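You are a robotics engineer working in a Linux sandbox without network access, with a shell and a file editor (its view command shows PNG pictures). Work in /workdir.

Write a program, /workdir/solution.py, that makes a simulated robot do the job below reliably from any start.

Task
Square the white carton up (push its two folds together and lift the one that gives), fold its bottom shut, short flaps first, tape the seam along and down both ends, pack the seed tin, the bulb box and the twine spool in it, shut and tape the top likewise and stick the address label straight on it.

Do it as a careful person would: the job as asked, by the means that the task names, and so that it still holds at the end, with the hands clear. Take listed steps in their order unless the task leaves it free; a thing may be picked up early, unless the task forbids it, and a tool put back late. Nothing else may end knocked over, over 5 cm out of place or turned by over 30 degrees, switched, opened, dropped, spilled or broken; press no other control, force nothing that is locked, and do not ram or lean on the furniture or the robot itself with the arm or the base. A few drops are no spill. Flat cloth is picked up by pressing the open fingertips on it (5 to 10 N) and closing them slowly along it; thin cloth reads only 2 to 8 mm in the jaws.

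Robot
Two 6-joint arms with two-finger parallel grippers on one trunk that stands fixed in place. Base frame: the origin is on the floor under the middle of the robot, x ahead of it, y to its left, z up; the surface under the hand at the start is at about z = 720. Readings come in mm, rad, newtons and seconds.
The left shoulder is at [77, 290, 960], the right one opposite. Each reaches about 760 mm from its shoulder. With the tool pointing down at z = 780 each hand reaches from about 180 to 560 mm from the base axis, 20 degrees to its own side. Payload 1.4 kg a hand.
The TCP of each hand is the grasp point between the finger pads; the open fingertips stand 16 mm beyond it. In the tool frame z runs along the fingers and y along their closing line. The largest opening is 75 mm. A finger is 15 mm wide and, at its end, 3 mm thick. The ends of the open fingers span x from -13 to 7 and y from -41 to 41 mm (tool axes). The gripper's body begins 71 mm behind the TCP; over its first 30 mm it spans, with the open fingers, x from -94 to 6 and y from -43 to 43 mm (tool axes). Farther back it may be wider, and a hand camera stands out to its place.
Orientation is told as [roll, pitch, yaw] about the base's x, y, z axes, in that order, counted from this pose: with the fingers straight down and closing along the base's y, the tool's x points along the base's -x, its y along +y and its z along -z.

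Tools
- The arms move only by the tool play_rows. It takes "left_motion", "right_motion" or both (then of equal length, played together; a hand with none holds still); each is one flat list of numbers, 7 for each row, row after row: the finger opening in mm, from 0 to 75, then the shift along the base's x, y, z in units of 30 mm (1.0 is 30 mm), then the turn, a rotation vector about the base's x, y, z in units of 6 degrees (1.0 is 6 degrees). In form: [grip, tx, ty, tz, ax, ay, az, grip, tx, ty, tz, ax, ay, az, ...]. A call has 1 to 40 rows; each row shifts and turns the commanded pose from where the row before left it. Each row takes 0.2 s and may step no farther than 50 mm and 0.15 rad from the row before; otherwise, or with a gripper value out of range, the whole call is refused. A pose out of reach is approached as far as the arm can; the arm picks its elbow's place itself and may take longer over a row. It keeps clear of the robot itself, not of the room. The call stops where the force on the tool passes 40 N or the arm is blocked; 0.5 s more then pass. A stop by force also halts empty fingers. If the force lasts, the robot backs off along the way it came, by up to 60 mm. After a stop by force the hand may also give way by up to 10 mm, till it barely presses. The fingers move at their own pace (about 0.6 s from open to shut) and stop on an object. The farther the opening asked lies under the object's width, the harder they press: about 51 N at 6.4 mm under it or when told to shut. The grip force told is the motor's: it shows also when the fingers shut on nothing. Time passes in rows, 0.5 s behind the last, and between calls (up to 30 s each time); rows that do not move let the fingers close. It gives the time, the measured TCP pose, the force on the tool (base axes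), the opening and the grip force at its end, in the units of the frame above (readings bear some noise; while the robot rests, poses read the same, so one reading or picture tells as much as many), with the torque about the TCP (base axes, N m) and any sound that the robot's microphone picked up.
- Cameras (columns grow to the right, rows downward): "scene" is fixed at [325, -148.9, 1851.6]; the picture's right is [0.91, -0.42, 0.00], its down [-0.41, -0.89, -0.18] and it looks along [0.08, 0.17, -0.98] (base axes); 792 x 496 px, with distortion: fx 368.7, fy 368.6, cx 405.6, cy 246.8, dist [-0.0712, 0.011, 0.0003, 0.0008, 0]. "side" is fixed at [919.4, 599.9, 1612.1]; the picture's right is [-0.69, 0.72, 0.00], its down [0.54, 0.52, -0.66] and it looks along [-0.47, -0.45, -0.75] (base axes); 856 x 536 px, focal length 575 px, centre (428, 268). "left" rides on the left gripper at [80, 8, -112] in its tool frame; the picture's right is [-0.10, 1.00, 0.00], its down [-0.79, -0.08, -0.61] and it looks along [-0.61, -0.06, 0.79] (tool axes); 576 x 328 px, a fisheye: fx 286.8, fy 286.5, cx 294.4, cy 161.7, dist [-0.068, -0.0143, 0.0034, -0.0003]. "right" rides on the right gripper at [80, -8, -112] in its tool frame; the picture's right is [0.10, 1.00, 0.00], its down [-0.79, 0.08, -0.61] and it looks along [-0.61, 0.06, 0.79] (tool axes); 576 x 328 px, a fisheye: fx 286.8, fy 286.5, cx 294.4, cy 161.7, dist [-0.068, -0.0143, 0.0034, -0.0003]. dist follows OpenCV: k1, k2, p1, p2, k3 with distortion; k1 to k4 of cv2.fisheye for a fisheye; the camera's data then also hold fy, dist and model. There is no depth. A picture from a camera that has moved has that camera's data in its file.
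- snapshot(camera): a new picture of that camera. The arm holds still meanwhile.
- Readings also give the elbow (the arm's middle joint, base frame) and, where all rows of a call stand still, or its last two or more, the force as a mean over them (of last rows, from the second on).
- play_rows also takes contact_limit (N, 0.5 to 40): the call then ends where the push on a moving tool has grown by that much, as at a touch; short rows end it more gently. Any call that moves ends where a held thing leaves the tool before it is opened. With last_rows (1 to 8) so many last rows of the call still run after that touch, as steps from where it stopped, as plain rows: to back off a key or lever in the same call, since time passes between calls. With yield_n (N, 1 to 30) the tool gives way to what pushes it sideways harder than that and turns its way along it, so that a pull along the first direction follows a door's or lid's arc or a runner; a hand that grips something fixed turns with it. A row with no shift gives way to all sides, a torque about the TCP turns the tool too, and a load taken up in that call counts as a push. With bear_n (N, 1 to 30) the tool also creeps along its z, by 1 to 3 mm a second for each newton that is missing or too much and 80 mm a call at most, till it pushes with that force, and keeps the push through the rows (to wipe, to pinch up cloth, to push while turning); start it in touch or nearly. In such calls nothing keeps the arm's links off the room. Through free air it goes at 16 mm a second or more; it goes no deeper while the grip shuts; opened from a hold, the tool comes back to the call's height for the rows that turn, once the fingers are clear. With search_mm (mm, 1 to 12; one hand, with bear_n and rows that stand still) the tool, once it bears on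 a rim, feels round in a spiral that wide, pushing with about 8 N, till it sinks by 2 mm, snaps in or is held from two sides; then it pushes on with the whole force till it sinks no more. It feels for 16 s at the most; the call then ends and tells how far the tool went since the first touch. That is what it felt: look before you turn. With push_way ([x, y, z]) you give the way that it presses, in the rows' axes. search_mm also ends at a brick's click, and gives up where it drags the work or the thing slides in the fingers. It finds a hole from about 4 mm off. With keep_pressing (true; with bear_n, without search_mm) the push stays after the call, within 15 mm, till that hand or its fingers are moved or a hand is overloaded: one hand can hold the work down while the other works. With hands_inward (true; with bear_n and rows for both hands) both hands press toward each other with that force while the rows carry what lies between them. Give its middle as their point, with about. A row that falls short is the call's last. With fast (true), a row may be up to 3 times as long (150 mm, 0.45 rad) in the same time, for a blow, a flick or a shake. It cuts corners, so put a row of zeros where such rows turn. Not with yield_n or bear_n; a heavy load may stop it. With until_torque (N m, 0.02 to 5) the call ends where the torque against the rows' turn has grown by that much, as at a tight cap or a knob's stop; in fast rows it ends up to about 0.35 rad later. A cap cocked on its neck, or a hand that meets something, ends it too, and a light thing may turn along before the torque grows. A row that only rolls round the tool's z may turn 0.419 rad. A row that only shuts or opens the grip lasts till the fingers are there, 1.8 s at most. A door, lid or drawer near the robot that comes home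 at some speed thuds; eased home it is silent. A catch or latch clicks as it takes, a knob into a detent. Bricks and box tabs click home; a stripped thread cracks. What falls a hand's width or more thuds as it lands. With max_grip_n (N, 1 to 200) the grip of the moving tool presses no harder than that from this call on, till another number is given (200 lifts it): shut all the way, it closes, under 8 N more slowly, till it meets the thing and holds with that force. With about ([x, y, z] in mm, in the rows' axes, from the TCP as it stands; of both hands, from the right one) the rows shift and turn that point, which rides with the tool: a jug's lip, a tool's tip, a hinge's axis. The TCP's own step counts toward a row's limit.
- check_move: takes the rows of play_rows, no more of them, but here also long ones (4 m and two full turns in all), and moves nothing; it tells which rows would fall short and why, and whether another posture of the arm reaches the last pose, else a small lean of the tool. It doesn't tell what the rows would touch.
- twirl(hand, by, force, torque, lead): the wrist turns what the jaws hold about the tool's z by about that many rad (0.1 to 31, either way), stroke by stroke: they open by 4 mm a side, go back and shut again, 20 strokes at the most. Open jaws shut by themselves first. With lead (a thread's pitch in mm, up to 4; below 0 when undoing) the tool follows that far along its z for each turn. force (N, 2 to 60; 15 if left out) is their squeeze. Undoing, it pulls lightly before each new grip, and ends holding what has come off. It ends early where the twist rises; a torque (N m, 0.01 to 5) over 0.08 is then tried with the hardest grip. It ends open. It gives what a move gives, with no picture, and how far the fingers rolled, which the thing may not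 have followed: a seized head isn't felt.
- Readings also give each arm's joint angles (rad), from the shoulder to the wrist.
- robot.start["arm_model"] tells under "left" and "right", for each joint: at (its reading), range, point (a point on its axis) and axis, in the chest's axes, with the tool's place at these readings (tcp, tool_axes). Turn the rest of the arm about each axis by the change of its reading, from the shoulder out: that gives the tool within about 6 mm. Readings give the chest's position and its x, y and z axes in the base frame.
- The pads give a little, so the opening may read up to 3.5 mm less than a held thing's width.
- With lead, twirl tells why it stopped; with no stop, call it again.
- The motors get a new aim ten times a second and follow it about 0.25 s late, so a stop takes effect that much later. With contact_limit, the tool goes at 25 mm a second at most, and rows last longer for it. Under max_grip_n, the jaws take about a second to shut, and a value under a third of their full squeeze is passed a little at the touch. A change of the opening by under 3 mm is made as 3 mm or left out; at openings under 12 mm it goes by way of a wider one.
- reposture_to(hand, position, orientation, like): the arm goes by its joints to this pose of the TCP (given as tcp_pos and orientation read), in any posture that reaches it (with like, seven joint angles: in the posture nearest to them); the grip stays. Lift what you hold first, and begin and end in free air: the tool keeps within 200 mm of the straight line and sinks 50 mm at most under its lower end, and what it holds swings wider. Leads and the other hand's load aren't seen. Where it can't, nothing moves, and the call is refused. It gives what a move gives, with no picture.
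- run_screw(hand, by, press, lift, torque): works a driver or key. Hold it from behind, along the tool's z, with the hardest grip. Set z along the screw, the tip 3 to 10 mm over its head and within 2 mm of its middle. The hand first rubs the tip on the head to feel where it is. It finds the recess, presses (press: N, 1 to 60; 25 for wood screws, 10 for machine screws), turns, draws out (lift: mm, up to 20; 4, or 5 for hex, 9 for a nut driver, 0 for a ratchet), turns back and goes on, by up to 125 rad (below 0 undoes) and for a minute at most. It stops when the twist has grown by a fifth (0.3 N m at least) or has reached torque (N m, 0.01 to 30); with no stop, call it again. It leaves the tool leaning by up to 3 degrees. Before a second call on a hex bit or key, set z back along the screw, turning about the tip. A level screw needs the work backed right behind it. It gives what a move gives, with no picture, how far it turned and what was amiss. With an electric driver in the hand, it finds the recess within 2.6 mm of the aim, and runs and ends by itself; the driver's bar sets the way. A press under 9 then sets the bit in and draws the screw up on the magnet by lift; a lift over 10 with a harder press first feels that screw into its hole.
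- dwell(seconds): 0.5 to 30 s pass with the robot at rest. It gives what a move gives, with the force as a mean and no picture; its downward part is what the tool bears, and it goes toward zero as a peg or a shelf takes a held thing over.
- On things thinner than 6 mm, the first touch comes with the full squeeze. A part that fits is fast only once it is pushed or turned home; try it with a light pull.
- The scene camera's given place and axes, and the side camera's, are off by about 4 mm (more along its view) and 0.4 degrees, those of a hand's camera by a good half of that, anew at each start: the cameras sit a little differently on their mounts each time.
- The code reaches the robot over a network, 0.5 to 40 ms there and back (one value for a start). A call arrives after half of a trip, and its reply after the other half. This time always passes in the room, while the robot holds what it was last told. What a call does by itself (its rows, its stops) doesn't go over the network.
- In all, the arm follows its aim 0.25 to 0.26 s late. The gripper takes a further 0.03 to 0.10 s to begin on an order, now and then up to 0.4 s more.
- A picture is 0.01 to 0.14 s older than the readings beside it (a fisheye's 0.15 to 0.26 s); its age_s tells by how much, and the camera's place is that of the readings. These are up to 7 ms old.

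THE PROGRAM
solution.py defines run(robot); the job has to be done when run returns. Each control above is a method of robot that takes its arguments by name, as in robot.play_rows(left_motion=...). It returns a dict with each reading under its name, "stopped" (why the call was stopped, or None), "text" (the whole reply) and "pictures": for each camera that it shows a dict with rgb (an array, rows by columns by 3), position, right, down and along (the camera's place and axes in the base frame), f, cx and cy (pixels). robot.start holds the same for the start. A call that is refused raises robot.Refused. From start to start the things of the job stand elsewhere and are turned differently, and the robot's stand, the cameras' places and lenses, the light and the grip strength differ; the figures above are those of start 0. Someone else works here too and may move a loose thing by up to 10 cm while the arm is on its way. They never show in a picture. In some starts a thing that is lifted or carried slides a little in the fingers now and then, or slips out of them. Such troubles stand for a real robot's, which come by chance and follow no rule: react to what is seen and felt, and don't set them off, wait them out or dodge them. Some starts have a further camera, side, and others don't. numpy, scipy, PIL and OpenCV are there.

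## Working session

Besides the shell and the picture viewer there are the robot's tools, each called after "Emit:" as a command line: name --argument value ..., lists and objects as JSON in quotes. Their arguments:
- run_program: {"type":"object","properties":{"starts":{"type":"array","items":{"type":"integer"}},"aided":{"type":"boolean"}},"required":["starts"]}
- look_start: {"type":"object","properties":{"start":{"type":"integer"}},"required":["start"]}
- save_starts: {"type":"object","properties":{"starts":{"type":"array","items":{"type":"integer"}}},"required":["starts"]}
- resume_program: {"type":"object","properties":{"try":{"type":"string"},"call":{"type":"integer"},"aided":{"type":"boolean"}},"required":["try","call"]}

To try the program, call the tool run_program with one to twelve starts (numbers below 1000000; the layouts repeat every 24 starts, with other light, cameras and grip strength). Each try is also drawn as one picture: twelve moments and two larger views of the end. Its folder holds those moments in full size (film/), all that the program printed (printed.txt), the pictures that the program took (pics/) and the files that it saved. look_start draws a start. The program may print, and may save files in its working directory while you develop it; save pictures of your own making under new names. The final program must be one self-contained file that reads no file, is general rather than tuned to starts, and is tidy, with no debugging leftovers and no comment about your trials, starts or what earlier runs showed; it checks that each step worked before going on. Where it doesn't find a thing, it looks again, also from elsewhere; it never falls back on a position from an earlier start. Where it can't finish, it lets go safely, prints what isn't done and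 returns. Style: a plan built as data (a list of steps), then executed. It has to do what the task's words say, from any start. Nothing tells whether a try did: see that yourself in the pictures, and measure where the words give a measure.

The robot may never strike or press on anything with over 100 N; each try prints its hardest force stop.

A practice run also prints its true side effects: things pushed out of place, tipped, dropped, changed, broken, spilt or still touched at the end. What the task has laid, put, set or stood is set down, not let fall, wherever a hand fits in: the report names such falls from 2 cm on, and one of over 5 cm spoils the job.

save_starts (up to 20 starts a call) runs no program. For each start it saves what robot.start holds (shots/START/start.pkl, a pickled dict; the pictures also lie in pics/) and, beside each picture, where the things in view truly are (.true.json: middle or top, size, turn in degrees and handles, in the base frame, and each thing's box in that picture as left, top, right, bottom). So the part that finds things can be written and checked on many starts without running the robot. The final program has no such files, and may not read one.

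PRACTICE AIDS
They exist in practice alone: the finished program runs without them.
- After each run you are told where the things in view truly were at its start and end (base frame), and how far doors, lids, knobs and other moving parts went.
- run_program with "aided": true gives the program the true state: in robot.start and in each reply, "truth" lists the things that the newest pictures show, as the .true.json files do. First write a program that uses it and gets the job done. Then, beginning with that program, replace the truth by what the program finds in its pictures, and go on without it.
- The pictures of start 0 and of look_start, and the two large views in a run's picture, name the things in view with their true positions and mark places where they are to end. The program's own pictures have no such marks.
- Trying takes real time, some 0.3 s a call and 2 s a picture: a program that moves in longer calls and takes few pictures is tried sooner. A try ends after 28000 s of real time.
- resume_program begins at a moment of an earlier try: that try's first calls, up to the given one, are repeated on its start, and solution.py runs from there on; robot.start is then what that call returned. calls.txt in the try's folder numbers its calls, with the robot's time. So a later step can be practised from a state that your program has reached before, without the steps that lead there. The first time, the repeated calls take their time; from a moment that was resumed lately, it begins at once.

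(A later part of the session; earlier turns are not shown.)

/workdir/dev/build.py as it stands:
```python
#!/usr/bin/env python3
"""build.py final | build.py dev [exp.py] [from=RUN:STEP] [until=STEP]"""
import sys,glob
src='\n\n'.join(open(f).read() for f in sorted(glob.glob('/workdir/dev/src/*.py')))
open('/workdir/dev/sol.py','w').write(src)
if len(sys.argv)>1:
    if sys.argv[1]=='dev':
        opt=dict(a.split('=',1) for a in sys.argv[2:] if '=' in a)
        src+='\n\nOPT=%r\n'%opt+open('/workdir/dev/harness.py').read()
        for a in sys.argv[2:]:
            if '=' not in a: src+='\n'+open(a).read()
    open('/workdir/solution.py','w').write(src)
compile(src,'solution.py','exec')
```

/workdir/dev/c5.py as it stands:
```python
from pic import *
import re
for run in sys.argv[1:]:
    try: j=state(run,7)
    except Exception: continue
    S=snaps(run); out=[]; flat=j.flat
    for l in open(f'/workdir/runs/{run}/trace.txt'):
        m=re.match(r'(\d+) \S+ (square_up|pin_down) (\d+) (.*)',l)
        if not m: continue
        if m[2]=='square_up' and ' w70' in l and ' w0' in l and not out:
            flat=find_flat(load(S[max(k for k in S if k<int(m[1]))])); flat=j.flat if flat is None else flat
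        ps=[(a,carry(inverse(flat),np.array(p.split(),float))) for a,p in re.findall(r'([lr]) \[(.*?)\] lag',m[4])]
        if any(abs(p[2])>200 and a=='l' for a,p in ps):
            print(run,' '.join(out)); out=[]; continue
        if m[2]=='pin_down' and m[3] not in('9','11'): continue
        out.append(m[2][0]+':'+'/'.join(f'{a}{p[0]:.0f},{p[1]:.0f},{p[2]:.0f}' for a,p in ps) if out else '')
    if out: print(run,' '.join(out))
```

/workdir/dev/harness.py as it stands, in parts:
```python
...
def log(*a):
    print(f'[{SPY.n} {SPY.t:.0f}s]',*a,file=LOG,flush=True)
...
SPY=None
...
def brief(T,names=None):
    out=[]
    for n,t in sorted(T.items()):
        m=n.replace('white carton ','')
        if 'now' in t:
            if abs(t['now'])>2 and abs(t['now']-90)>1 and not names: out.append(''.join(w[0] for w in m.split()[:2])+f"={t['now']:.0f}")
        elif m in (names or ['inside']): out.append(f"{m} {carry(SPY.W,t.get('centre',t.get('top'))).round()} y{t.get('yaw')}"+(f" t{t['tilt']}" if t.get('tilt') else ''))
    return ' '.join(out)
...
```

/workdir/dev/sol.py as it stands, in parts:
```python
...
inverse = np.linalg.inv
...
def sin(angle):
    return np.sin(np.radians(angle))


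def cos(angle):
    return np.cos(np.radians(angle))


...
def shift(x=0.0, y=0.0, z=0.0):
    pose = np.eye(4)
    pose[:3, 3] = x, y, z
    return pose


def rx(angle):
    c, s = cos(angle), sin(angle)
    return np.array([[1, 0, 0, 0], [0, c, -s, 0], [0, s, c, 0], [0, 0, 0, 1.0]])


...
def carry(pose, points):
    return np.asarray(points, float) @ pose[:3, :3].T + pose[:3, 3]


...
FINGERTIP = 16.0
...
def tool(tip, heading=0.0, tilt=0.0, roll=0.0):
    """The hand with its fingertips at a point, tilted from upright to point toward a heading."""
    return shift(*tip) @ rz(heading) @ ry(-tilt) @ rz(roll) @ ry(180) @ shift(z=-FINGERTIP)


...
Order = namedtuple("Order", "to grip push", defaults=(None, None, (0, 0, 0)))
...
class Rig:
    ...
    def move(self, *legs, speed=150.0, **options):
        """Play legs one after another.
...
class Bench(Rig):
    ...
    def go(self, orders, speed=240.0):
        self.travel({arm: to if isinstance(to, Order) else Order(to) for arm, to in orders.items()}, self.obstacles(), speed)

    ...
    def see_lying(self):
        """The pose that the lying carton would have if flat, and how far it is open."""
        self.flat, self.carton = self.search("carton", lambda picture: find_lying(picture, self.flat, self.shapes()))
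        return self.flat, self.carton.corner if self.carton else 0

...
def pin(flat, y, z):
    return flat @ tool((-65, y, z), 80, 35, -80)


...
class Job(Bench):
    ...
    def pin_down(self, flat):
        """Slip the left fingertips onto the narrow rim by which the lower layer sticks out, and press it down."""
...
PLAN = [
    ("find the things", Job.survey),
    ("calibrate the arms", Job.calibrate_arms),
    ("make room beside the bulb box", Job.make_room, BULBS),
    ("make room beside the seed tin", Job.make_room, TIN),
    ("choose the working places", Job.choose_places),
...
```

```bash
cd /workdir/dev && export OMP_NUM_THREADS=1 && python3 c5.py 087_start{2,4,6,10,12,21} | sed 's/ s:r6.*//; s/087_start//'
```

```text
2  p:l-65,-119,9 p:l-65,-122,2 s:r194,-43,2 s:l-64,-123,1/r177,-43,2 s:r-93,-37,92
2  p:l-66,-118,8 p:l-65,-122,2 s:r195,-42,2 s:l-65,-123,1/r176,-44,2 s:r-91,-39,91
2  p:l-65,-122,8 p:l-63,-124,3 s:r193,-41,2 s:l-63,-126,1/r176,-43,3 s:r-95,-35,99
2  p:l-66,-120,6 p:l-66,-121,2 s:r192,-40,2 s:l-65,-123,1/r175,-44,2 s:r-93,-36,95
4  p:l-66,-119,8 p:l-64,-122,2 s:r193,-44,1 s:l-64,-124,0/r176,-45,2 s:r-91,-40,89
4  p:l-64,-122,7 p:l-63,-124,2 s:r191,-40,1 s:l-61,-127,0/r175,-42,2 s:r-83,-37,109
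6  p:l-66,-121,4 p:l-65,-123,1 s:r192,-43,0 s:l-63,-125,0/r176,-43,1 s:r-91,-42,88
6  p:l-65,-121,5 p:l-64,-123,1 s:r191,-44,0 s:l-64,-126,-1/r176,-44,2 s:r-91,-41,88
6  p:l-65,-119,5 p:l-65,-122,1 s:r190,-45,1 s:l-65,-124,0/r176,-45,1 s:r-81,-35,102
10  p:l-64,-122,6 p:l-63,-122,3 s:r194,-43,1 s:l-63,-125,1/r176,-45,3 s:r-88,-43,84
10  p:l-65,-122,6 p:l-64,-124,3 s:r193,-43,2 s:l-63,-125,1/r176,-45,3 s:r-87,-43,87
10  p:l-64,-120,6 p:l-63,-122,3 s:r194,-43,2 s:l-60,-124,1/r177,-44,3 s:r-84,-44,85
10  p:l-64,-122,6 p:l-64,-124,3 s:r195,-43,2 s:l-63,-127,1/r176,-43,3 s:r-81,-35,111 s:r59,-37,152 s:l-68,-156,74/r74,-42,211
12  p:l-64,-121,5 p:l-64,-123,1 s:r191,-44,1 s:l-63,-125,0/r176,-46,2 s:r-92,-41,90
12  p:l-67,-120,6 p:l-65,-122,2 s:r193,-45,1 s:l-65,-124,1/r176,-48,2 s:r-83,-37,110
21  p:l-66,-120,6 p:l-65,-123,1 s:r191,-40,2 s:l-64,-125,0/r175,-41,3 s:r-93,-40,85
21  p:l-64,-121,7 p:l-63,-124,2 s:r191,-41,2 s:l-62,-126,0/r175,-42,3 s:r-92,-40,85
21  p:l-66,-120,8 p:l-64,-123,2 s:r190,-42,2 s:l-62,-126,0/r175,-43,3 s:r-94,-39,88
21  p:l-67,-121,7 p:l-64,-123,2 s:r190,-40,2 s:l-62,-125,0/r175,-40,3 s:r-96,-37,87
```

```bash
cd /workdir && grep "== step 7" runs/087_start{2,21}/log.txt; cat > dev/x1.py <<'E'
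def exp(self):
    left,right=self.arms; flat,_=self.see_lying(); inward=-flat[:3,0]; right.point=np.array([0,-35,FINGERTIP])
    def hk(angle,lean,tilt,back=0,up=0):
        return flat@shift(28+150*cos(angle)+back,-40,150*sin(angle)-angle/10+up)@rx(lean)@tool((0,0,0),180,tilt+angle*.43,-90)@shift(y=35)
    self.go({left: Order(pin(flat, -145, 60), 0), right: Order(hk(0,0,17,14,80), 70)})
    self.pin_down(flat); self.move({left: Order(pin(flat, -117, 4), push=-17 * Z - 2 * inward),"rows":4})
    for lean,tilt,F in [(20,17,5),(20,17,8),(20,25,5),(10,17,5),(0,17,3),(0,25,3),(0,32,3),(0,12,3),(-10,17,3),(-10,25,3),(0,17,4),(0,25,4),(0,32,4),(0,17,5),(0,25,5),(0,32,5),(-10,17,5),(20,17,5)]:
        self.move({right:hk(0,lean,tilt,14,30)},{right:hk(0,lean,tilt,14,8)},{right:Order(hk(0,lean,tilt,12,1),push=-2*Z),"rows":4},speed=70)
        self.move({right:Order(hk(0,lean,tilt,-2,1),push=(F+1)*inward-Z),"rows":6}); p0=carry(inverse(flat),right.tip)
        self.move({right:Order(hk(8,lean,tilt),push=F*inward)},speed=25); p1=carry(inverse(flat),right.tip)
        SPY.snapshot(camera='scene'); w=[t['now'] for n,t in SPY.fresh.items() if 'wall' in n and 'now' in t]
        self.move({right:hk(0,lean,tilt,3,1)},{right:hk(0,lean,tilt,14,2)},{right:hk(0,0,17,14,35)},{right:hk(0,0,17,-15,35)},{right:hk(0,0,17,-15,12)},{right:Order(hk(0,0,17,-15,12),push=-3*Z),"rows":3},{right:hk(0,0,17,-15,35)},speed=60)
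        SPY.snapshot(camera='scene'); w2=[t['now'] for n,t in SPY.fresh.items() if 'wall' in n and 'now' in t]
        log('X',lean,tilt,F,p0,p1,w[:1],w2[:1],brief(SPY.fresh,['inside']))
PLAN[7]=('exp',exp)
E
python3 dev/build.py dev dev/x1.py from=087_start2:7 until=8
```

```text
runs/087_start2/log.txt:[110 170s] == step 7 square the carton up
runs/087_start21/log.txt:[118 218s] == step 7 square the carton up
```

```bash
cd /workdir && ls dev dev/src && cat dev/x1.py && wc -l dev/src/*
```

```text
dev:
b1.py
b2.py
b3.py
b4.py
b5.py
b6.py
b7.py
b8.py
b9.py
build.py
c1.py
c2.py
c3.py
c4.py
c5.py
c6.py
c7.py
c8.py
c9.py
cam.py
common.py
dry.py
dry_extra.py
drysum.py
e1.py
e10.py
e11.py
e12.py
e13.py
e14.py
e15.py
e16.py
e17.py
e18.py
e19.py
e2.py
e20.py
e21.py
e22.py
e23.py
e24.py
e3.py
e4.py
e5.py
e6.py
e7.py
e8.py
e9.py
e_loosen.py
ed.py
fiterr.py
fiterr2.py
fitkp.py
gunsearch.py
harness.py
jd.py
kin.py
kin0.py
l.sh
lay.py
lg
m.py
ov.py
pic.py
pnp.py
pnp2.py
probe_calib.py
s10.py
s11.py
s12.py
s13.py
s2.py
s3.py
s4.py
s5.py
s6.py
s7.py
s8.py
s9.py
shp.py
sol.py
sq
sq_ok.py
src
t1.py
t2.py
t3.py
t4.py
t_carton0.py
t_flat.py
t_m.py
t_things.py
tr
views.py
x1.py

dev/src:
00_head.py
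10_camera.py
15_shapes.py
20_arm.py
30_flat.py
35_things.py
40_carton.py
50_job.py
55_steps.py
def exp(self):
    left,right=self.arms; flat,_=self.see_lying(); inward=-flat[:3,0]; right.point=np.array([0,-35,FINGERTIP])
    def hk(angle,lean,tilt,back=0,up=0):
        return flat@shift(28+150*cos(angle)+back,-40,150*sin(angle)-angle/10+up)@rx(lean)@tool((0,0,0),180,tilt+angle*.43,-90)@shift(y=35)
    self.go({left: Order(pin(flat, -145, 60), 0), right: Order(hk(0,0,17,14,80), 70)})
    self.pin_down(flat); self.move({left: Order(pin(flat, -117, 4), push=-17 * Z - 2 * inward),"rows":4})
    for lean,tilt,F in [(20,17,5),(20,17,8),(20,25,5),(10,17,5),(0,17,3),(0,25,3),(0,32,3),(0,12,3),(-10,17,3),(-10,25,3),(0,17,4),(0,25,4),(0,32,4),(0,17,5),(0,25,5),(0,32,5),(-10,17,5),(20,17,5)]:
        self.move({right:hk(0,lean,tilt,14,30)},{right:hk(0,lean,tilt,14,8)},{right:Order(hk(0,lean,tilt,12,1),push=-2*Z),"rows":4},speed=70)
        self.move({right:Order(hk(0,lean,tilt,-2,1),push=(F+1)*inward-Z),"rows":6}); p0=carry(inverse(flat),right.tip)
        self.move({right:Order(hk(8,lean,tilt),push=F*inward)},speed=25); p1=carry(inverse(flat),right.tip)
        SPY.snapshot(camera='scene'); w=[t['now'] for n,t in SPY.fresh.items() if 'wall' in n and 'now' in t]
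        self.move({right:hk(0,lean,tilt,3,1)},{right:hk(0,lean,tilt,14,2)},{right:hk(0,0,17,14,35)},{right:hk(0,0,17,-15,35)},{right:hk(0,0,17,-15,12)},{right:Order(hk(0,0,17,-15,12),push=-3*Z),"rows":3},{right:hk(0,0,17,-15,35)},speed=60)
        SPY.snapshot(camera='scene'); w2=[t['now'] for n,t in SPY.fresh.items() if 'wall' in n and 'now' in t]
        log('X',lean,tilt,F,p0,p1,w[:1],w2[:1],brief(SPY.fresh,['inside']))
PLAN[7]=('exp',exp)
  107 dev/src/00_head.py
   60 dev/src/10_camera.py
  101 dev/src/15_shapes.py
  391 dev/src/20_arm.py
  126 dev/src/30_flat.py
  123 dev/src/35_things.py
  142 dev/src/40_carton.py
   97 dev/src/50_job.py
  761 dev/src/55_steps.py
 1908 total
```

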